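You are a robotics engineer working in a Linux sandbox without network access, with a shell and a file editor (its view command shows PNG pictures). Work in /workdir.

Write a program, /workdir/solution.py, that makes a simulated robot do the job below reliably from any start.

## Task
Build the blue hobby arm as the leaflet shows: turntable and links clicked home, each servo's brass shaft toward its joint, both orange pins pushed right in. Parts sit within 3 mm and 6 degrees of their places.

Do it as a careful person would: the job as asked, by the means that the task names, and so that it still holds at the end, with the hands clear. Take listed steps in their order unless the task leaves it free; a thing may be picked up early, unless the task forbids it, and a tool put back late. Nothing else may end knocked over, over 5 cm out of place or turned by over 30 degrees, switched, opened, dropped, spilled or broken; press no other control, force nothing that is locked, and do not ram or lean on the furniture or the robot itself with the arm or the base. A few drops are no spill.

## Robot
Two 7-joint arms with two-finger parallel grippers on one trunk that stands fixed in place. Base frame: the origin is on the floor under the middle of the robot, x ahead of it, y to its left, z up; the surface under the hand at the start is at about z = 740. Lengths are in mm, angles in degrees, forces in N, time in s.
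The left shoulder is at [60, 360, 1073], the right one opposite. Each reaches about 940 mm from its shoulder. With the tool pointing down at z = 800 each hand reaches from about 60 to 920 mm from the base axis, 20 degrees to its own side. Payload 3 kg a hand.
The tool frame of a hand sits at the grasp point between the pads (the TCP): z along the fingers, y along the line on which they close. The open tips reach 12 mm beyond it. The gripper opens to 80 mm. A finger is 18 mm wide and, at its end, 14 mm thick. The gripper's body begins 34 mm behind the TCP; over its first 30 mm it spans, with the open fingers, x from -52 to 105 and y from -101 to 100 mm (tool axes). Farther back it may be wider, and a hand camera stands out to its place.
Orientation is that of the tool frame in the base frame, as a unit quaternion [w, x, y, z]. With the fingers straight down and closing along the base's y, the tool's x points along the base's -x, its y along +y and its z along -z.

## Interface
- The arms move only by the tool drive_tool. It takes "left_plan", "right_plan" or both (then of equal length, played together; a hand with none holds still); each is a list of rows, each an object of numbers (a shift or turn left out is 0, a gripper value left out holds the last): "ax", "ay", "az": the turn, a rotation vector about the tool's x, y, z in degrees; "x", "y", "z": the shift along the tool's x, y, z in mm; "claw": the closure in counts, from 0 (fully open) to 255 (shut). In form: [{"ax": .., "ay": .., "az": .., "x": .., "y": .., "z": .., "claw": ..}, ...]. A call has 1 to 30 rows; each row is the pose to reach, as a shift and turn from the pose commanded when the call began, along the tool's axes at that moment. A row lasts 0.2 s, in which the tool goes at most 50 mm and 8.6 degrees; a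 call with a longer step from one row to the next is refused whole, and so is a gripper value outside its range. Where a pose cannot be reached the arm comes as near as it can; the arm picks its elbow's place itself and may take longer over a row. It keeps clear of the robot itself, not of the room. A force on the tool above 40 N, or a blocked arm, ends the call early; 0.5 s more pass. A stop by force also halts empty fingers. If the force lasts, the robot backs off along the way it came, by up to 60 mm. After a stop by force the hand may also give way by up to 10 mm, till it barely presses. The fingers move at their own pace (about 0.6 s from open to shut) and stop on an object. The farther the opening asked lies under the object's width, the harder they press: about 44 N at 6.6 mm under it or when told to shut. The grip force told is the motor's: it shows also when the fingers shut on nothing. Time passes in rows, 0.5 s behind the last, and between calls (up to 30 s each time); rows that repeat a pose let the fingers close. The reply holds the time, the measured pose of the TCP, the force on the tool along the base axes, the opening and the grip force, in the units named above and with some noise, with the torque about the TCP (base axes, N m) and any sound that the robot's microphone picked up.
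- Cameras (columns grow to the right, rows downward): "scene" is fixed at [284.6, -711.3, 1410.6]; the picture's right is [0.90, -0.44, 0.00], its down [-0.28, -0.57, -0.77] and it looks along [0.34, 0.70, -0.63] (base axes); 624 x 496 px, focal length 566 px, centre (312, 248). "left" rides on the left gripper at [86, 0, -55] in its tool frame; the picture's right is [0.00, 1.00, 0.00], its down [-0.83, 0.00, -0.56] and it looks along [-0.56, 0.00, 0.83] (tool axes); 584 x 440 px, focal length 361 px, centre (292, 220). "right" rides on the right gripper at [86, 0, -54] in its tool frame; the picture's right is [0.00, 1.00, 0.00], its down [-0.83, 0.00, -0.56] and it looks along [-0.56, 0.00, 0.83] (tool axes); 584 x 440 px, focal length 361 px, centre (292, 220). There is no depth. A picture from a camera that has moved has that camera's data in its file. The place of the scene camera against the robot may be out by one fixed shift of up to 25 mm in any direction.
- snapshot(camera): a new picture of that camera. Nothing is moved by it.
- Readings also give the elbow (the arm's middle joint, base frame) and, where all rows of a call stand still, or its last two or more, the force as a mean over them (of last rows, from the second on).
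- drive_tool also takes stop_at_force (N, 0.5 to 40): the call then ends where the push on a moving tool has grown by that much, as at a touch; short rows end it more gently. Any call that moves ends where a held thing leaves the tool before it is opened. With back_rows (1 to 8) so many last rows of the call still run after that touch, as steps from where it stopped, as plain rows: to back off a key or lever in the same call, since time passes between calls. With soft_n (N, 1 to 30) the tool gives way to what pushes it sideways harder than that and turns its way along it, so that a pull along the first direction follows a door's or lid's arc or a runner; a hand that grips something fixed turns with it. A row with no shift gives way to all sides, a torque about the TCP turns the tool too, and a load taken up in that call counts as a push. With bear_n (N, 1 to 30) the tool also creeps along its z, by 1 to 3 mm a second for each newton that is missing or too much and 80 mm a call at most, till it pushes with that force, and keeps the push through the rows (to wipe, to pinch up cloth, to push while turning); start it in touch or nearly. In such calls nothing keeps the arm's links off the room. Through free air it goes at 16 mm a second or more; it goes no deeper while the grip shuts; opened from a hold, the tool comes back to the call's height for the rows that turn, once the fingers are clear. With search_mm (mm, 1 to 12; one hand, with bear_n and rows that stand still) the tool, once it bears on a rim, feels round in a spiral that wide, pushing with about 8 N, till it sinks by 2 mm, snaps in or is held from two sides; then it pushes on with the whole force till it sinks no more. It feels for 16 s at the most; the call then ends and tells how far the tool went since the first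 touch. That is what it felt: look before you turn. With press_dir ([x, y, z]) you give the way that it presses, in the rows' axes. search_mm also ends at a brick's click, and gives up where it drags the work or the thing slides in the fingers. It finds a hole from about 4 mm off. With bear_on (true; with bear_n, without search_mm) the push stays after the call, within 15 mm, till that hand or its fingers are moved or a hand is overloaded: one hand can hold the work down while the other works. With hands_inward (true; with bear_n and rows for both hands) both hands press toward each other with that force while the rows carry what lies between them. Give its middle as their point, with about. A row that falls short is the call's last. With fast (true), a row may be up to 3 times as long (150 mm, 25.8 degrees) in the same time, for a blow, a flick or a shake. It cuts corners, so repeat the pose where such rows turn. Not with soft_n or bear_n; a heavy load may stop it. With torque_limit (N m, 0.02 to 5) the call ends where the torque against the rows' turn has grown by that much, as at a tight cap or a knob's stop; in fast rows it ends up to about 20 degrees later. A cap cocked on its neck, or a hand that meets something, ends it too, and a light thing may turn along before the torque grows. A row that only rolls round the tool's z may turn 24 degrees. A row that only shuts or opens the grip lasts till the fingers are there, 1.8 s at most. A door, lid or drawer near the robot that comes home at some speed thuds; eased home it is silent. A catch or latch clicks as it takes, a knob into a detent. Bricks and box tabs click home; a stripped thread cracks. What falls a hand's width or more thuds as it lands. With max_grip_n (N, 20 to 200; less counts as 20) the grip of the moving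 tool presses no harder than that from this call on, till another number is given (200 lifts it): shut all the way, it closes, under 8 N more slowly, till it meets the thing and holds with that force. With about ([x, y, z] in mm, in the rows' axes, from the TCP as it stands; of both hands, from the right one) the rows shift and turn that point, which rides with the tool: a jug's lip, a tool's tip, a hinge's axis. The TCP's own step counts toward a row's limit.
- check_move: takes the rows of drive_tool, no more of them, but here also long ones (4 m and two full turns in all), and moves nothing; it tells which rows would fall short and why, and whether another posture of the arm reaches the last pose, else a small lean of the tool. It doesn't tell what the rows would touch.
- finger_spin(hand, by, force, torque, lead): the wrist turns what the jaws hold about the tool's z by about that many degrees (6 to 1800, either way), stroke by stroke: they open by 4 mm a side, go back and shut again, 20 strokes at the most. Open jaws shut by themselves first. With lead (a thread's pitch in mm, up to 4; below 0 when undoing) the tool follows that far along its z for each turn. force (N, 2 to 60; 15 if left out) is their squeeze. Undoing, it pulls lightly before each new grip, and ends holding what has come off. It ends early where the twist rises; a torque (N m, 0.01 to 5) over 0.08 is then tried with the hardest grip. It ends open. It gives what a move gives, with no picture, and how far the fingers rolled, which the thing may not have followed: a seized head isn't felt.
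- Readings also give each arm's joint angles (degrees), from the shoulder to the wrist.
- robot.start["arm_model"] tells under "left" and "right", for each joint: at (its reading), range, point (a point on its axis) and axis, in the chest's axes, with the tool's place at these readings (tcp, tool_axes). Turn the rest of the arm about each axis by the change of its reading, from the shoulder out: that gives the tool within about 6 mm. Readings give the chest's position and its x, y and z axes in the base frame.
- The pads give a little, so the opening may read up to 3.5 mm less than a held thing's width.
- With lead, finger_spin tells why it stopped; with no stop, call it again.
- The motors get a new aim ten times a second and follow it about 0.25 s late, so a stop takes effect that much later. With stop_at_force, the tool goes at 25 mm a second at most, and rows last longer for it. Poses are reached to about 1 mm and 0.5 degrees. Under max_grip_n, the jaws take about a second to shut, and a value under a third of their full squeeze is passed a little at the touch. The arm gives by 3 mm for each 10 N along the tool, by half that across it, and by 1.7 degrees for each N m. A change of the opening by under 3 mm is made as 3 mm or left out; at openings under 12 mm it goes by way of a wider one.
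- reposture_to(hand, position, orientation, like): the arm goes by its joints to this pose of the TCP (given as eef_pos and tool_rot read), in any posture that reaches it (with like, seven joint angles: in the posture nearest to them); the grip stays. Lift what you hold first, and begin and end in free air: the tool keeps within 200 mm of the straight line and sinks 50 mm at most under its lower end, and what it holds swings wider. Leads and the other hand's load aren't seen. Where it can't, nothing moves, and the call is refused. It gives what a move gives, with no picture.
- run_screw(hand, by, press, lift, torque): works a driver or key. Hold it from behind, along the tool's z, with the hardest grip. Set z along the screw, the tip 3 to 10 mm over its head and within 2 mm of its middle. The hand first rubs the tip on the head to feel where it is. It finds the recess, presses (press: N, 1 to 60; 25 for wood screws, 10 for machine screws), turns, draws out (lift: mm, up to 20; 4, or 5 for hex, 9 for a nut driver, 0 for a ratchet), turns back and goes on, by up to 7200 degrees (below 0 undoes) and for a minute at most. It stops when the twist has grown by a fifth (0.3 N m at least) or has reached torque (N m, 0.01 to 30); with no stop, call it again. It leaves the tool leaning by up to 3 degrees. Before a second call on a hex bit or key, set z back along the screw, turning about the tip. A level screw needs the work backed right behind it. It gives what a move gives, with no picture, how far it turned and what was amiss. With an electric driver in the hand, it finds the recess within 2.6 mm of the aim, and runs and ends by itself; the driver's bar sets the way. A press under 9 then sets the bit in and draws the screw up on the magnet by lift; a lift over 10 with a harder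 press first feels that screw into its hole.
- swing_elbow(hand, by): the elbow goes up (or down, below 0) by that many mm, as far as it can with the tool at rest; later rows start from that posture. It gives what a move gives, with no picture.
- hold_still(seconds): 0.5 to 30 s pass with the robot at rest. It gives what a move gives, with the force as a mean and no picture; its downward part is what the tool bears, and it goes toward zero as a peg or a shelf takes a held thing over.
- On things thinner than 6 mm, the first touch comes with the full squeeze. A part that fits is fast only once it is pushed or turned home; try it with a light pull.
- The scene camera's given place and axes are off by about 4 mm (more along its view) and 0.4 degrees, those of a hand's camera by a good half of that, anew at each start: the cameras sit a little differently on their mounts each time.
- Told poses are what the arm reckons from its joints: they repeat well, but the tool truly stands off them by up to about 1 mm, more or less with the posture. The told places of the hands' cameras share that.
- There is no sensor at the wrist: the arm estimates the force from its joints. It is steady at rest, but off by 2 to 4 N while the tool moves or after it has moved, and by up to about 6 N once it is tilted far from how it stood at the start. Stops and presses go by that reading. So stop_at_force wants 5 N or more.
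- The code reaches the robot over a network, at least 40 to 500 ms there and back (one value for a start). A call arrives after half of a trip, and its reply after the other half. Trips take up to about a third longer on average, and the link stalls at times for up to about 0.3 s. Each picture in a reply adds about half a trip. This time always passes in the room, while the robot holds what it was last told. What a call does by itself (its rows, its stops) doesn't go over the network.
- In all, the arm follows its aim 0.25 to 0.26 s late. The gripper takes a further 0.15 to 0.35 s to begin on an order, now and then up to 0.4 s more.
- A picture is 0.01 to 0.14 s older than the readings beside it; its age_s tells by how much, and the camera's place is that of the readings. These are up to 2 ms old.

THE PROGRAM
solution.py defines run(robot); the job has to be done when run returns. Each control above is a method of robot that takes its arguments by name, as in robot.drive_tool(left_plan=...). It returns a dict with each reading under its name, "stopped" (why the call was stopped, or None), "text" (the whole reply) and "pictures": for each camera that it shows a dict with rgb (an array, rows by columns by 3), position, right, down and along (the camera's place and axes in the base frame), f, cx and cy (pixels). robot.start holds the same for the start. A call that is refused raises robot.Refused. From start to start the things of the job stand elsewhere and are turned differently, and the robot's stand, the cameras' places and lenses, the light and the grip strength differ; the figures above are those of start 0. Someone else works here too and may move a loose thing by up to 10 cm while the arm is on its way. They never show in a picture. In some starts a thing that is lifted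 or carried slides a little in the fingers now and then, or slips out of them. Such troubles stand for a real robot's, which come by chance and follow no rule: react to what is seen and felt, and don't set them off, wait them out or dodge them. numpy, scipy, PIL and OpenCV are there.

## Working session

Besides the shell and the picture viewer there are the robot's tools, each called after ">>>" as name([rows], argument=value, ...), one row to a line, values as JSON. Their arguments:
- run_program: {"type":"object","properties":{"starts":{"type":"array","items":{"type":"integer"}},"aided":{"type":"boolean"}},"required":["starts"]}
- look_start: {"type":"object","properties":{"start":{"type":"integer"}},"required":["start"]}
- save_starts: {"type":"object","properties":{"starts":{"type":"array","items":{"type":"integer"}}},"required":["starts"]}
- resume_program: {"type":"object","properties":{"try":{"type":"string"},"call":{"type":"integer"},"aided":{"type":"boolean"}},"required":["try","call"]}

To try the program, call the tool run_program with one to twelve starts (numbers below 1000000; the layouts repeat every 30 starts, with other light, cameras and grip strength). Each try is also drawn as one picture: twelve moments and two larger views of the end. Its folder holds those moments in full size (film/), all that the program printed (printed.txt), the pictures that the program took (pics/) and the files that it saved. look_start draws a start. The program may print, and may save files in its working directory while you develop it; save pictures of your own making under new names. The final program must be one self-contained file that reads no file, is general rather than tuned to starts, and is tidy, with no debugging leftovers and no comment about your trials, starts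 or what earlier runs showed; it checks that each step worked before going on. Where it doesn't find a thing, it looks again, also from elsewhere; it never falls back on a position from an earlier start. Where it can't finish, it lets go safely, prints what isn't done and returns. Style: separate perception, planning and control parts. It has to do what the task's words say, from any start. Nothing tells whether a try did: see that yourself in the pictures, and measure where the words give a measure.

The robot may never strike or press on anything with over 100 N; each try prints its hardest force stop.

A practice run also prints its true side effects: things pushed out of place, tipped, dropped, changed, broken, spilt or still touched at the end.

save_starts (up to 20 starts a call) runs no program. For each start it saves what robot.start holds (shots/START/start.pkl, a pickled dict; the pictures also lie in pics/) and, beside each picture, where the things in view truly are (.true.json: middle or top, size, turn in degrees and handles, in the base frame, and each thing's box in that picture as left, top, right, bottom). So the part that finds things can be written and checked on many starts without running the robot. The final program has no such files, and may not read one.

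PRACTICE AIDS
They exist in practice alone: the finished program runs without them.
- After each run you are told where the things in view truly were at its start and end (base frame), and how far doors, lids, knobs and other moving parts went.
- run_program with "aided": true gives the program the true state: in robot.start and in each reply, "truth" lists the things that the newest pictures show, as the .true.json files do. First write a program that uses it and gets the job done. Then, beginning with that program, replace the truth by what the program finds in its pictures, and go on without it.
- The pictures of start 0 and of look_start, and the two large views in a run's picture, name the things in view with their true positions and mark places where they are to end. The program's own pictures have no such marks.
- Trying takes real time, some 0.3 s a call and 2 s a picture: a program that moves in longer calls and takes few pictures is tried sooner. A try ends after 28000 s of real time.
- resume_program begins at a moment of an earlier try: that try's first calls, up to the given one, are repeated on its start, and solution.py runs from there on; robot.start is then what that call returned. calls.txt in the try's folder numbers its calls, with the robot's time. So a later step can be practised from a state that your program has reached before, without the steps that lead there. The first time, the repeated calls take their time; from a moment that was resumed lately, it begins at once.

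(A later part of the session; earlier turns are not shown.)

```bash
cd /workdir; cat src/d_view.py src/e_fit.py
```

```text
# ============================================================ PERCEPTION

GAMMA = 2.2


def told_camera(picture):
    """The pose of a picture's camera: x right, y down, z along."""
    axes = np.array([picture["right"], picture["down"], picture["along"]]).T
    return pose(Rotation.from_matrix(axes).as_matrix(), picture["position"])


def wood_colour(pictures):
    """The table's colour in one camera's pictures."""
    pixels = np.vstack([picture[::4, ::4].reshape(-1, 3) for picture in pictures]).astype(float)
    red, green, blue = pixels.T
    return np.median(pixels[(red > 1.2 * blue) & (red < 1.4 * green) & (red > 60)], 0)


def widened(mask, pixels):
    size = 2 * round(pixels) + 1
    return cv2.dilate(mask.astype(np.uint8), cv2.getStructuringElement(cv2.MORPH_ELLIPSE, (size, size))) > 0


class Rig:
    """What is known of one hand: how its camera sits and shows the table's
    colour, and how far its arm's readings are off."""

    def __init__(self, told_mount):
        self.told_mount, self.mount, self.offset, self.wood = told_mount, told_mount.copy(), np.zeros(3), None

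    def true_tool(self, told):
        return shift(-self.offset) @ told


class View:
    """One picture of a hand's camera. The screens are the bodies of the robot and its load that may be in it."""

    def __init__(self, picture, rig, opening, screens=()):
        self.rgb, self.focal, self.rig, self.opening = picture["rgb"], picture["f"], rig, round(opening)
        self.centre = np.array([picture["cx"], picture["cy"]]) - 0.5
        self.height, self.width = self.rgb.shape[:2]
        self.told_tool, self.screens = told_camera(picture) @ inverse(rig.told_mount), list(screens)
        self.settle()

    def settle(self):
        """Takes over the rig's latest calibration."""
        self.tool = self.rig.true_tool(self.told_tool)
        self.camera = self.tool @ self.rig.mount

    @property
    def eye(self):
        return self.camera[:3, 3]

    @property
    def jaws(self):
        return jaw_shape(self.opening), self.tool

    @cached_property
    def light(self):
        """The smoothed picture in linear light, where edges lie at their true places."""
        return cv2.GaussianBlur((self.rgb.astype(np.float32) / 255) ** GAMMA, (0, 0), 0.7)

    @cached_property
    def colours(self):
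        """The colour class of every pixel, judged against the table's colour."""
        logs = np.log(cv2.GaussianBlur(self.rgb.astype(np.float32), (0, 0), 0.8) + 6) - np.log(self.rig.wood + 6)
        red, blue, level = logs[..., 0] - logs[..., 1], logs[..., 2] - logs[..., 1], logs[..., 1]
        rules = [(BLUE, (red < -0.38) & (blue > 0.3)), (NAVY, (blue > 0.5) & (red < 0.1)),
                 (ORANGE, (red > 0.2) & (red < 0.9) & (blue < -0.3)), (OTHER, (np.abs(red) > 0.38) | (blue > 0.5)),
                 (BRASS, blue < -0.28), (BLACK, level < -0.85), (WOOD, red - blue > -0.19), (WHITE, level > 0.1)]
        return np.select([rule for _, rule in rules], [colour for colour, _ in rules], GREY).astype(np.uint8)

    @cached_property
    def clear(self):
        """The pixels that the robot does not hide."""
        return ~widened(self.silhouette([self.jaws] + self.screens), 7)

    @cached_property
    def scale(self):
        """The size of every pixel near the table; 0 where its ray does not go down."""
        pixels = np.stack(np.meshgrid(np.arange(self.width), np.arange(self.height)), -1)
        sinking = -self.rays(pixels)[..., 2].astype(np.float32)
        return np.where(sinking > 0.15, (self.eye[2] - TABLE - 10) / self.focal / np.maximum(sinking, 0.15), 0)

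    def project(self, points):
        local = (points - self.eye) @ self.camera[:3, :3]
        depth = np.maximum(local[..., 2], 1.0)
        return local[..., :2] / depth[..., None] * self.focal + self.centre, depth

    def rays(self, pixels):
        flat = (pixels - self.centre) / self.focal
        return np.concatenate([flat, np.ones(flat.shape[:-1] + (1,))], -1) @ self.camera[:3, :3].T

    def covers(self, pixels, border=0):
        return ((pixels[..., 0] >= border) & (pixels[..., 0] <= self.width - 1 - border)
                & (pixels[..., 1] >= border) & (pixels[..., 1] <= self.height - 1 - border))

    def at(self, image, pixels):
        columns, rows = np.clip(np.rint(pixels), 0, (self.width - 1, self.height - 1)).astype(int).T
        return image[rows, columns]

    def on_level(self, image, corner, cell, counts):
        """An image as it falls on a level grid with its first cell at the corner."""
        lens = np.array([[self.focal, 0, self.centre[0]], [0, self.focal, self.centre[1]], Z])
        mapping = lens @ self.camera[:3, :3].T @ np.array([cell * X, cell * Y, corner - self.eye]).T
        return cv2.warpPerspective(image, mapping, tuple(counts), flags=cv2.INTER_NEAREST | cv2.WARP_INVERSE_MAP)

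    def silhouette(self, bodies):
        mask = np.zeros((self.height, self.width), np.uint8)
        for shape, where in bodies:
            into_camera = inverse(self.camera) @ where
            for solid in shape.solids:
                corners = apply(into_camera, solid.corners)
                front, behind = corners[corners[:, 2] >= 10], corners[corners[:, 2] < 10]
                if len(front) and len(behind):
                    way = behind - front[:, None]
                    cuts = front[:, None] + way * (10 - front[:, None, 2:]) / way[..., 2:]
                    front = np.vstack([front, cuts.reshape(-1, 3)])
                if len(front):
                    pixels = front[:, :2] / front[:, 2:] * self.focal + self.centre
                    cv2.fillConvexPoly(mask, cv2.convexHull(np.rint(pixels * 4).astype(np.int32)), 1, shift=2)
        return mask > 0

    def shows(self, shape, where, points, bodies):
        """Which points on a shape (in its frame) are in the picture and hidden by nothing."""
        world = apply(where, points)
        seen = self.covers(self.project(world)[0], 3)
        for body, place, shrink in ([(shape, where, 0.15), (*self.jaws, -1.2)]
                                    + [(*screen, -1.5) for screen in self.screens] + [(*b, 0.1) for b in bodies]):
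            eye, local = apply(inverse(place), self.eye), apply(inverse(place), world[seen])
            way = unit(local - eye)
            near = np.linalg.norm(np.cross(body.centre - eye, way), axis=1) < body.radius + 2
            if near.any():
                seen[np.flatnonzero(seen)[near]] = body.hits(eye, local[near], shrink)[0] > 1
        return seen

    def lines(self, shape, where, bodies):
        """Points and tangents (in the shape's frame) of the lines that it shows in this picture."""
        eye = apply(inverse(where), self.eye)
        stride = max(1, round(1.8 * np.linalg.norm(eye - shape.centre) / self.focal))
        points, tangents = [np.vstack(pair)[::stride] for pair in zip(shape.creases, shape.contours(eye))]
        end_on = np.abs((unit(points - eye) * tangents).sum(1)) > 0.97
        seen = self.shows(shape, where, points, bodies) & ~end_on
        return points[seen], tangents[seen]

    def across(self, points, tangents):
        """Pixels of points on lines, the lines' normals in the picture, and how
        a point's shift in space moves it along that normal (pixels per mm)."""
        pixels, depth = self.project(points)
        along = unit(self.project(points + 0.1 * tangents)[0] - pixels)
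        normals = np.stack([-along[:, 1], along[:, 0]], 1)
        tilt = -(normals * (pixels - self.centre)).sum(1)
        gain = np.column_stack([normals * self.focal, tilt]) / depth[:, None]
        return pixels, normals, gain @ self.camera[:3, :3].T

    def edges_near(self, pixels, normals, reach):
        """Offset along each normal of the likeliest edge, and its contrast per pixel."""
        span = math.ceil(2 * reach) + 2
        steps = np.arange(-span, span + 1) / 2
        along = np.stack([normals[:, 1], -normals[:, 0]], 1)
        line = pixels[:, None] + normals[:, None] * steps[:, None]
        profile = sum(cv2.remap(self.light, (line + side * along[:, None]).astype(np.float32), None,
                                cv2.INTER_LINEAR, borderMode=cv2.BORDER_REPLICATE) for side in (-1.2, 0, 1.2)) / 3
        slope = np.linalg.norm(profile[:, 2:] - profile[:, :-2], axis=2)
        levels = 255 * profile ** (1 / GAMMA)
        contrast = np.linalg.norm(levels[:, 3:-1] - levels[:, 1:-3], axis=2)
        before, here, after = slope[:, :-2], slope[:, 1:-1], slope[:, 2:]
        places = steps[2:-2]
        merit = np.where((here >= before) & (here > after), np.sqrt(contrast) * np.exp(-(places / reach) ** 2), 0)
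        rows, best = np.arange(len(pixels)), merit.argmax(1)
        before, here, after = before[rows, best], here[rows, best], after[rows, best]
        fine = 0.25 * (before - after) / np.minimum(before - 2 * here + after, -1e-9)
        return places[best] + np.clip(fine, -0.5, 0.5), np.where(merit[rows, best] > 0, contrast[rows, best], 0)


# How the pictures show each colour of the kit.
SHOWN_AS = {BLUE: (BLUE,), NAVY: (NAVY, BLACK), BLACK: (BLACK,), ORANGE: (ORANGE,), GREY: (GREY, WHITE, BLACK),
            WHITE: (WHITE, GREY), METAL: (WHITE, GREY), BRASS: (BRASS, ORANGE, WOOD)}
VIEW_WOBBLE = np.array([0.35] * 3 + [math.radians(0.12)] * 3)
FREE = np.array([30.0] * 3 + [0.5] * 3)
ON_TABLE = np.array([30, 30, 0.02, 1e-4, 1e-4, 0.5])


class Sighting:
    """The lines of a thing in one view. The view may be off by a little: its wobble."""

    def __init__(self, view, kind, where, bodies):
        self.view, self.shape, self.wobble = view, kind.shape, np.zeros(6)
        self.points, self.tangents = view.lines(kind.shape, where, bodies)

    def match(self, where, reach):
        """Finds the picture's edges within reach (pixels) of the lines."""
        centre = apply(where, self.shape.centre)
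        seen_at = nudged(where, self.wobble, centre)
        points = apply(seen_at, self.points)
        pixels, normals, gain = self.view.across(points, self.tangents @ seen_at[:3, :3].T)
        self.rates = np.hstack([gain, np.cross(points - centre, gain)])
        self.misses, self.contrast = self.view.edges_near(pixels, normals, reach)
        self.offsets = self.misses + self.rates @ self.wobble

    def equations(self, step, reach, wobble):
        """The robust normal equations for a step of the thing, with the wobble worked out."""
        self.misses = self.offsets - self.rates @ (step + self.wobble)
        weights = np.clip((self.contrast - 2) / 14, 0, 1) / (1 + (self.misses / (0.25 * reach)) ** 2) ** 2
        weighted = self.rates.T * (weights / (0.3 * reach + 0.4) ** 2)
        normal, right = weighted @ self.rates, weighted @ self.offsets
        yielding = np.linalg.inv(normal + np.diag(wobble ** -2))
        self.wobble = yielding @ (right - normal @ step)
        return normal - normal @ yielding @ normal, right - normal @ yielding @ right

    def support(self):
        """The share of the lines that lie on an edge."""
        return np.mean(np.clip((self.contrast - 2) / 4, 0, 1) * np.exp(-(self.misses / 0.8) ** 2))


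def sightings(kind, where, views, bodies):
    found = [Sighting(view, kind, where, bodies) for view in views]
    return [sighting for sighting in found if len(sighting.points) >= 12]


def refine(kind, guess, views, bodies, slack=None, reach=3.0, wobble=VIEW_WOBBLE,
           shares=(1, 0.7, 0.5, 0.35, 0.2, 0)):
    """The pose that lays a thing's lines on the pictures' edges, the share of them that fits, and their count.
    The slack is how far the guess may be off (six spreads or their covariance), the reach is in mm."""
    slack = (ON_TABLE if kind.upright else FREE) if slack is None else slack
    stiffness = np.diag(slack ** -2.0) if slack.ndim == 1 else np.linalg.inv(slack)
    where, seen, moved = guess, [], np.inf
    for share in shares:
        centre = apply(where, kind.shape.centre)
        if moved > 1.2:
            seen, moved = sightings(kind, where, views, bodies), 0
        if not seen:
            return guess, 0.0, 0
        reaches = [max(share * reach * s.view.focal / np.linalg.norm(centre - s.view.eye), 1.5) for s in seen]
        for sighting, pixels in zip(seen, reaches):
            sighting.match(where, pixels)
        step, back = np.zeros(6), step_between(where, guess, centre)
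        for ease in (3, 1.5, 1):
            normals, rights = zip(*[s.equations(step, ease * pixels, wobble) for s, pixels in zip(seen, reaches)])
            step = np.linalg.solve(sum(normals) + stiffness, sum(rights) + stiffness @ back)
        where = nudged(where, step, centre)
        moved += np.linalg.norm(step[:3]) + np.linalg.norm(step[3:]) * kind.shape.radius
    counts = [len(sighting.points) for sighting in seen]
    return where, float(np.average([sighting.support() for sighting in seen], weights=counts)), sum(counts)


def likeness(kind, where, views, bodies):
    """How much of a thing's visible surface has the right colour in the pictures; small patches count for more."""
    points, normals, colours = kind.patches
    right, seen = np.zeros(len(points)), np.zeros(len(points))
    for view in views:
        facing = (unit(apply(inverse(where), view.eye) - points) * normals).sum(1)
        telling = (facing > 0.2) & ((colours != METAL) | (normals @ where[2, :3] > 0.6))
        telling[telling] = view.shows(kind.shape, where, points[telling], bodies)
        shown = view.at(view.colours, view.project(apply(where, points))[0])
        fits = sum((colours == colour) & np.isin(shown, SHOWN_AS[colour]) for colour in set(colours))
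        right, seen = right + telling * facing * fits, seen + telling * facing
    right, seen = np.bincount(colours, right), np.bincount(colours, seen) + 1e-9
    return float(np.average(right / seen, weights=np.sqrt(seen)))


def calibrate(base, views):
    """Finds how the cameras sit and how far the arms' readings are off, from views of the base."""
    rigs = list(dict.fromkeys(view.rig for view in views))
    rig_slack = np.array([2, 2, 4] + [math.radians(0.25)] * 3 + [0.6] * 3)
    stiffness = np.diag(np.concatenate([ON_TABLE] + [rig_slack] * len(rigs)) ** -2.0)
    for reach in (5, 4, 3, 2.5, 2, 1.5, 1, 0.6, 0):
        seen, maps, reaches = sightings(BASE, base.pose, views, []), [], []
        for sighting in seen:
            view, first = sighting.view, 6 + 9 * rigs.index(sighting.view.rig)
            axes, lever = view.camera[:3, :3], base.centre - view.eye
            rates = np.eye(6, len(stiffness))
            rates[:3, first:first + 9] = np.hstack([-axes, -np.cross(axes.T, lever).T, np.eye(3)])
            rates[3:, first + 3:first + 6] = -axes
            maps.append(rates)
            reaches.append(max(reach * view.focal / np.linalg.norm(lever), 2))
            sighting.match(base.pose, reaches[-1])
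        back = np.concatenate([np.zeros(6)] + [
            [*step_between(inverse(rig.told_mount), inverse(rig.mount), np.zeros(3)), *-rig.offset] for rig in rigs])
        step = np.zeros(len(stiffness))
        for ease in (3, 1.5, 1):
            normal, right = stiffness.copy(), stiffness @ back
            for sighting, rates, pixels in zip(seen, maps, reaches):
                own_normal, own_right = sighting.equations(rates @ step, ease * pixels, VIEW_WOBBLE)
                normal, right = normal + rates.T @ own_normal @ rates, right + rates.T @ own_right
            step = np.linalg.solve(normal, right)
        base.pose = nudged(base.pose, step[:6], base.centre)
        for rig, change in zip(rigs, step[6:].reshape(-1, 9)):
            rig.mount, rig.offset = rig.mount @ nudged(np.eye(4), change[:6], np.zeros(3)), rig.offset + change[6:]
        for view in views:
            view.settle()
    return seen
```

```bash
cd /workdir; cat src/f_search.py src/h_plan.py
```

```text
class Template:
    """Points that a kind of thing fills, and points just beside it that it leaves empty."""

    def __init__(self, kind):
        points, normals, colours = kind.skin
        shape, known = kind.shape, ~np.isin(colours, (BRASS, OTHER))
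        order = np.flatnonzero(known)[np.argsort(np.linalg.norm(points[known] - kind.mass_centre, axis=1))]
        chosen = order[spread(points[order], 110)]
        self.filled, self.normals = points[chosen] - 0.6 * normals[chosen], normals[chosen]
        self.mirrors = colours[chosen] == METAL
        self.gap = 3 + shape.radius / 20
        rims = shape.creases[0][spread(shape.creases[0], 140)]
        around = rims[:, None] + 1.4 * self.gap * sphere(60)
        room = np.minimum(shape.depths(around.reshape(-1, 3)).min(1).reshape(len(rims), -1), self.gap)
        outward = rims + 1.4 * self.gap * unit(np.maximum(room - 0.6 * self.gap, 0) @ sphere(60))
        self.empty = outward[shape.depth(outward) > 0.7 * self.gap][:70]
        self.colours = sorted({shown for colour in set(colours[known]) if np.mean(colours == colour) > 0.03
                               for shown in SHOWN_AS[colour]})

    def weights(self, poses):
        """Shiny metal shows its own colour only where it faces up."""
        weights = np.where(self.mirrors & (poses[..., 2, :3] @ self.normals.T < 0.6), 0.01, 1)
        return weights / weights.sum(-1, keepdims=True)


class LeafletTemplate(Template):
    """A leaflet shows best by its foot and its sides, against the bare table."""

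    def __init__(self, kind):
        super().__init__(kind)
        foot, sides = np.linspace(-200, 200, 25), [(side, z) for side in (-1, 1) for z in (10, 40, 70, 100, 130)]
        filled = np.array([(-170, 36, 70)] + [(x, 8, 8) for x in foot] + [(x, 36, 70) for x in foot[::2]]
                          + [(side * 202, z / 2 + 2, z) for side, z in sides])
        empty = np.array([(x, -10, 0) for x in foot] + [(side * 222, z / 2, z - 10) for side, z in sides])
        self.filled, self.empty = filled[spread(filled, 48)], empty[spread(empty, 35)]
        self.normals, self.mirrors = np.zeros((48, 3)), np.zeros(48, bool)


@lru_cache(None)
def template_of(kind):
    return LeafletTemplate(kind) if kind is LEAFLET else Template(kind)


class Field:
    """How strongly some views deny, from 0 to 1, that an unknown thing of some colours fills a place."""

    def __init__(self, views, colours, bodies, low, high, cell):
        self.low, self.cell = np.array(low, float), cell
        counts = np.ceil((high - self.low) / cell).astype(int) + 1
        sums = np.zeros((*counts[::-1], 2), np.uint16)
        for view in views:
            own = np.isin(view.colours, colours)
            distance = cv2.distanceTransform((~own).astype(np.uint8), cv2.DIST_L2, 3) * view.scale
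            weight = np.where(own | (view.colours == WOOD), 100, 50) * (view.clear & (view.scale > 0))
            weight[own & widened(view.silhouette(bodies), 2)] = 0
            votes = np.dstack([np.minimum(distance / (2.4 * cell), 1) * weight, weight]).astype(np.uint16)
            for level, layer in enumerate(sums):
                corner = self.low + level * cell * Z
                if corner[2] < view.eye[2] - 30:
                    layer += view.on_level(votes, corner, cell, counts[:2])
        doubt = np.float32(6 * min(len(views), 12))
        self.values = (sums[..., 0] + doubt / 2) / (sums[..., 1] + doubt)
        self.open = np.ones(self.values.shape[1:], np.uint8)
        for shape, where in bodies:
            self.fill(shape, where)

    def fill(self, shape, where):
        """No other thing can be where a known one is."""
        cells = (apply(where, shape.corners) - self.low)[:, ::-1] / self.cell
        window = tuple(slice(*np.clip([math.ceil(low), math.ceil(high)], 0, count))
                       for low, high, count in zip(cells.min(0), cells.max(0), self.values.shape))
        points = self.low + self.cell * np.moveaxis(np.mgrid[window][::-1], 0, -1)
        self.values[window][shape.gap(apply(inverse(where), points), 0) < -1] = 1

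    def rule_out(self, centre, radius):
        cv2.circle(self.open, np.rint((centre - self.low)[:2] / self.cell).astype(int), round(radius / self.cell), 0, -1)

    def read(self, points):
        cells = np.moveaxis((points - self.low) / self.cell, -1, 0)[::-1]
        return ndimage.map_coordinates(self.values, cells, order=1, mode="nearest")

    @staticmethod
    def misfit(filled, weights, empty):
        return (filled * weights).sum(-1) + np.maximum(0.45 - empty, 0).mean(-1)

    def cost(self, template, poses):
        filled = apply(poses, template.filled)
        sunk = np.maximum(TABLE - filled[..., 2].min(-1), 0) / 20
        return sunk + self.misfit(self.read(filled), template.weights(poses), self.read(apply(poses, template.empty)))

    def seeds(self, level):
        """The cells of a level that stand out most as filled."""
        layer = self.values[level]
        standing_out = (cv2.blur(layer, (15, 15)) - 2 * layer)[::2, ::2]
        rows, columns = np.nonzero((layer < 0.35)[::2, ::2] * self.open[::2, ::2])
        best = np.argsort(-standing_out[rows, columns])[:1200]
        return 2 * (rows[best] * layer.shape[1] + columns[best])

    def sweep(self, kind, leanings):
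        """Poses on the table in these leanings and in all turns, each at its best place, and their costs."""
        template, (levels, rows, columns) = template_of(kind), self.values.shape
        count = max(16, round(math.pi * kind.shape.radius / (1.3 * self.cell)))
        yaws = np.arange(count) * 360 / count
        turns = np.array([turn(Z, yaw) for yaw in (yaws[np.abs(yaws - 270) < 40] if kind is LEAFLET else yaws)])
        found, costs, seeds = [], [], lru_cache(None)(self.seeds)
        for leaning in leanings:
            weights = template.weights(leaning)
            order = np.argsort(-weights, kind="stable")[:36]
            points, weights = np.vstack([template.filled[order], template.empty[:24]]), weights[order]
            anchor = apply(leaning, points[0])
            starts = seeds(min(max(round(anchor[2] / self.cell), 0), levels - 1))
            for turned in turns @ shift(*-anchor[:2], 0) @ leaning if len(starts) else ():
                cells = np.rint(apply(turned, points) / self.cell).astype(int)
                offsets = (np.clip(cells[:, 2], 0, levels - 1) * rows + cells[:, 1]) * columns + cells[:, 0]
                first = self.values.take(starts[:, None] + offsets[:10], mode="clip").sum(1)
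                likely = starts[np.argsort(first)[:max(len(starts) // 4, 60)]]
                values = self.values.take(likely[:, None] + offsets, mode="clip")
                cost = self.misfit(values[:, :36], weights / weights.sum(), values[:, 36:])
                row, column = divmod(likely[cost.argmin()], columns)
                found.append(shift(self.low + self.cell * np.array([column, row, 0])) @ turned)
                costs.append(cost.min())
        return np.array(found).reshape(-1, 4, 4), np.array(costs)

    def settle(self, kind, poses, level):
        """Lets poses slide and turn, on the level or freely, to where they cost least."""
        template, everyone = template_of(kind), np.arange(len(poses))
        axes = np.diag([1, 1, 1] + [1.4 / kind.shape.radius] * 3)[[0, 1, 5] if level else range(6)]
        for size in np.geomspace(1.6 * self.cell, 0.2 * self.cell, 10):
            steps = size * np.vstack([np.zeros(6), axes, -axes])
            centres = apply(poses, kind.shape.centre)
            tries = nudged(poses[:, None], steps, centres[:, None])
            costs = self.cost(template, tries)
            gains = np.maximum(costs[:, :1] - costs, 0)
            joint = nudged(poses, gains / (gains.max(1, keepdims=True) + 1e-9) @ steps, centres)
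            tries = np.concatenate([tries, joint[:, None]], 1)
            costs = np.column_stack([costs, self.cost(template, joint)])
            poses = tries[everyone, costs.argmin(1)]
        return poses, costs.min(1)

    def candidates(self, kind, resting):
        """The likeliest poses of a thing that rests on the table or on a plate, or else that leans on something."""
        leanings = kind.leanings if not resting else kind.rests if kind.upright else np.vstack(
            [kind.rests, shift(0, 0, 5) @ kind.rests])
        poses, costs = distinct(kind, *self.sweep(kind, leanings), 40, 2 * self.cell)
        if len(poses):
            poses, costs = distinct(kind, *self.settle(kind, poses, resting), 10 if resting else 20, 2.5 * self.cell)
        return poses[costs < costs.min(initial=1) + 0.12]


def distinct(kind, poses, costs, count, apart):
    """The cheapest poses that lie so far apart, and their costs."""
    order, kept = np.argsort(costs)[:40 * count], []
    while len(order) and len(kept) < count:
        kept.append(order[0])
        order = order[kind.apart(poses[order[0]], poses[order]) > apart]
    return poses[kept], costs[kept]


class Match:
    """A pose of a thing, refined in some views, and how well it explains them."""

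    def __init__(self, kind, guess, views, bodies, **how):
        self.pose, self.support, lines = refine(kind, guess, views, bodies, **how)
        self.likeness = likeness(kind, self.pose, views, bodies)
        self.merit = (self.support - 0.3) * (self.likeness + 0.2) * math.sqrt(lines)

    @property
    def is_sound(self):
        return self.support > 0.45 and self.likeness > 0.35


def is_possible(kind, where, bodies):
    """Whether a thing there would be on or near the table, and not inside another."""
    points = apply(where, kind.skin[0])
    deepest = min([shape.gap(apply(inverse(place), points), 0).min() for shape, place in bodies], default=0)
    return TABLE - 3.5 < points[:, 2].min() < TABLE + 45 and deepest > -3.5


def best_views(views, point, count):
    """So many of the views that show a point: near ones, from different sides."""
    views = [view for view in views for pixel in [view.project(point[None])[0]]
             if view.covers(pixel, 8)[0] and view.at(view.clear, pixel)[0]]
    ways = np.array([view.eye - point for view in views]).reshape(-1, 3)
    worth, chosen = np.linalg.norm(ways, axis=1) ** -0.5, []
    while len(chosen) < min(count, len(views)):
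        chosen.append(worth.argmax())
        worth = worth * np.minimum(1.2 * np.linalg.norm(unit(ways) - unit(ways[chosen[-1]]), axis=1) + 0.05, 1)
        worth[chosen] = -1
    return [views[i] for i in chosen]


def locate(kind, views, bodies, low, high, good):
    """The pose in an area of the table at which a thing best explains what the known bodies do not, or None.
    The search ends early when the thing's lines have a good support."""
    cell = max(2.5, kind.shape.radius / 40)
    height = min(kind.shape.high[2], 140) if kind.upright else 2 * kind.shape.radius + 10
    field = Field(views, template_of(kind).colours, bodies, (*low, TABLE), np.array([*high, TABLE + height]), cell)
    matches, reach = [], 2 + kind.shape.radius / 40
    for resting in (True, True, True) if kind.upright else (True, False) * 3:
        guesses = field.candidates(kind, resting)
        if not len(guesses):
            continue
        rough = [refine(kind, guess, best_views(views, apply(guess, kind.mass_centre), 5), bodies, reach=reach,
                        shares=(1, 0.5, 0.2)) for guess in guesses]
        rough = [(where, (0.3 - support) * math.sqrt(lines)) for where, support, lines in rough
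                 if is_possible(kind, where, bodies)]
        for where in distinct(kind, *map(np.array, zip(*rough)), 3, 2)[0] if rough else ():
            match = Match(kind, where, views, bodies, reach=reach)
            if match.is_sound and is_possible(kind, match.pose, bodies):
                matches.append(match)
        if matches and max(matches, key=lambda match: match.merit).support > good:
            break
        if kind.upright or not resting:
            field.rule_out(apply(guesses[0], template_of(kind).filled[0]), 0.7 * kind.shape.radius + 10)
    return max(matches, key=lambda match: match.merit, default=None)


class Clutter:
    """Whatever else stands on an area of the table, as the distance from it of each cell of a grid."""

    CELL, HEIGHT = 3.0, 190

    def __init__(self, views, bodies, low, high):
        self.low = np.array([*low, TABLE], np.float32)
        field = Field(views, range(1, 10), bodies, self.low, np.array([*high, TABLE + 120]), self.CELL)
        heights = np.logical_and.accumulate(field.values[2:] < 0.22).sum(0).astype(np.uint8)
        for shape, where in bodies:
            for solid in shape.solids:
                outline = cv2.convexHull(np.rint((apply(where, solid.corners) - self.low)[:, :2] / self.CELL).astype(np.int32))
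                cv2.polylines(cv2.fillConvexPoly(heights, outline, 0), [outline], True, 0, 3)
        heights = cv2.morphologyEx(heights, cv2.MORPH_OPEN, np.ones((3, 3), np.uint8))
        patches = ndimage.label(heights > 1)[0]
        beyond_edges = np.isin(patches, [0, *patches[:, 0], *patches[-1]])
        self.heights = np.where(beyond_edges, 0, heights + 2)
        empty = np.arange(round(self.HEIGHT / self.CELL))[:, None, None] >= self.heights
        distance = np.full(empty.shape, np.inf) if empty.all() else ndimage.distance_transform_edt(empty)
        self.distance = ((distance - 0.5) * self.CELL).astype(np.float32).T

    def gap(self, points):
        cells = np.rint((points - self.low) / self.CELL)
        inside = np.clip(cells, 0, np.array(self.distance.shape, np.float32) - 1)
        beyond = np.abs(cells - inside).max(-1) * self.CELL
        return np.hypot(self.distance[tuple(np.moveaxis(inside.astype(np.int32), -1, 0))] + 1.5, beyond) - 1.5


class Grips:
    """The ways in which the jaws can hold a kind of thing: tool poses in its frame, widths and costs."""

    def __init__(self, tools, widths, costs):
        self.tools, self.widths, self.costs = np.array(tools), np.array(widths), np.array(costs)

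    def __getitem__(self, chosen):
        return Grips(self.tools[chosen], self.widths[chosen], self.costs[chosen])


@lru_cache(None)
def grips_of(kind):
    found = []
    for middle, axis, width, cost in kind.sites:
        for sign in (1, -1) if len(kind.symmetries) == 1 else (1,):
            along = X if axis[2] else -Z
            upright = pose(np.array([np.cross(sign * axis, along), sign * axis, along]).T, middle)
            tools = np.array([upright @ turn(Y, angle) @ shift(0, 0, -PAD_MIDDLE) for angle in range(0, 360, 15)])
            points, needs = hand_points(round(width + 4))
            clear = (kind.shape.gap(apply(tools, points), 10) - needs).min(1) > 0
            found += [(tool, width, cost) for tool in tools[clear]]
    return Grips(*zip(*found))


class Access:
    """How a hand gets at a thing that lies at some place: its pose there, how wide it opens,
    from which direction it comes when empty, and in which posture."""

    def __init__(self, hand, grip, where, opening, retreat, joints, cost):
        self.hand, self.grip, self.where, self.opening = hand, grip, where, opening
        self.retreat, self.joints, self.cost = retreat, joints, cost

    @property
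    def tool(self):
        return self.where @ self.grip.tools[0]


def slid(tools, offsets):
    out = tools.copy()
    out[..., :3, 3] += offsets
    return out


def crowding(room):
    """The cost of having little spare room."""
    return np.where(room < 0, np.inf, 1.2 * np.exp(-np.maximum(room, 0) / 2.5))


class Planner:
    """Chooses grips, places and viewpoints for two arms."""

    RETREAT = 55.0

    def __init__(self, arms):
        self.arms = arms

    def reach(self, hand, space, tools, others):
        """Postures for tool poses from which the hand can also go straight to the other poses, and their costs."""
        arm = self.arms[hand]
        joints, costs = Mover(arm, space, arm.home, 80).postures(tools)
        for goals in others:
            good = np.isfinite(costs)
            if good.any():
                found, reached = arm.solve(goals[good], joints[good], ease=False, margin=4)
                reached &= (np.abs(found - joints[good]).max(1) < 0.6) & (space.arm_room(arm, found) > 0)
                costs[good] = np.where(reached, costs[good], np.inf)
        return joints, costs

    def open_way(self, space, tools, widths, lift):
        """For empty hands at these poses: the best opening and way back, and the cost of their crowding."""
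        openings, retreats, costs = np.zeros(len(tools)), np.zeros((len(tools), 3)), np.full(len(tools), np.inf)
        for width in set(widths):
            for spare, extra in ((14, 0), (7, 0.5)):
                opening = min(max(width + spare, 13), 80)
                chosen = np.flatnonzero((widths == width) & (costs > extra + 0.3))
                there = space.hand_room(tools[chosen], opening)
                chosen, there = chosen[there > 0], there[there > 0]
                for ways in (-tools[chosen, :3, 2], np.tile(lift, (len(chosen), 1))):
                    track = slid(np.repeat(tools[chosen, None], 5, 1),
                                 ways[:, None] * np.array([6, 13, 22, 35, self.RETREAT])[:, None])
                    room = space.hand_room(track.reshape(-1, 4, 4), opening).reshape(-1, 5).min(1)
                    cost = extra + crowding(np.minimum(room, there))
                    better = cost < costs[chosen] - 0.05
                    won = chosen[better]
                    openings[won], retreats[won], costs[won] = opening, ways[better], cost[better]
        return openings, retreats, costs

    def accesses(self, space, kind, places, grips, lift, height, hands=HANDS):
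        """For each hand and grip, the best access to a thing at any of some places, from which
        it is lifted so high along a direction; None where there is none."""
        best = {hand: [None] * len(grips.costs) for hand in hands}
        for first in range(0, len(places), 24):
            tools = (places[first:first + 24, None] @ grips.tools).reshape(-1, 4, 4)
            place_of, grip_of = np.divmod(np.arange(len(tools)), len(grips.costs))
            lowest = apply(tools, hand_shape(30).corners)[..., 2].min(1)
            left = np.flatnonzero((tools[:, 2, 2] < 0.3) & (lowest > TABLE))
            costs = np.zeros(len(tools))
            for width in set(grips.widths[grip_of[left]]):
                own = left[grips.widths[grip_of[left]] == width]
                costs[own] = crowding(np.min([space.hand_room(slid(tools[own], share * height * lift), width)
                                              for share in (0, 0.15, 0.35, 0.65, 1)], 0) + 0.5) / 2
            left = left[np.isfinite(costs[left])]
            openings, retreats = np.zeros(len(tools)), np.zeros((len(tools), 3))
            for number in set(place_of[left]):
                own = left[place_of[left] == number]
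                with_part = space.plus((kind.shape, places[first + number]))
                openings[own], retreats[own], cost = self.open_way(with_part, tools[own], grips.widths[grip_of[own]], lift)
                costs[own] += cost
            left = left[np.isfinite(costs[left])]
            for hand in hands if len(left) else ():
                ends = [slid(tools[left], self.RETREAT * retreats[left]), slid(tools[left], height * lift)]
                joints, strains = self.reach(hand, space, tools[left], ends)
                for i, posture, cost in zip(left, joints, costs[left] + strains):
                    old = best[hand][grip_of[i]]
                    if cost < (old.cost if old else np.inf):
                        best[hand][grip_of[i]] = Access(hand, grips[[grip_of[i]]], places[first + place_of[i]],
                                                        openings[i], retreats[i], posture, cost)
        return best

    def picks(self, space, thing):
        kind = thing.kind
        return self.accesses(space, kind, thing.pose @ kind.symmetries, grips_of(kind), Z, 60)

    def fittings(self, space, step, seat, grips, hands=HANDS):
        """The accesses by which a held part can be put into its seat."""
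        way = seat[:3, :3] @ step.way
        places = slid(seat @ step.kind.symmetries, -step.shortfall * way)
        best = self.accesses(space, step.kind, places, grips, -way, step.depth + 20 - step.shortfall, hands)
        for access in (access for row in best.values() for access in row if access):
            access.cost += 0.6 * (1 - access.tool[:3, 2] @ way)
        return best


def cheapest(accesses, count=None):
    return sorted((access for row in accesses.values() for access in row if access),
                  key=lambda access: access.cost + access.grip.costs[0])[:count]


def direct_plans(picks, fittings):
    """Pairs of a pick and a fitting with one grip of one hand, with their costs, the cheapest first."""
    pairs = [(pick.cost + fitting.cost + pick.grip.costs[0], pick, fitting)
             for hand in HANDS for pick, fitting in zip(picks[hand], fittings[hand]) if pick and fitting]
    return sorted(pairs, key=lambda pair: pair[0])
```

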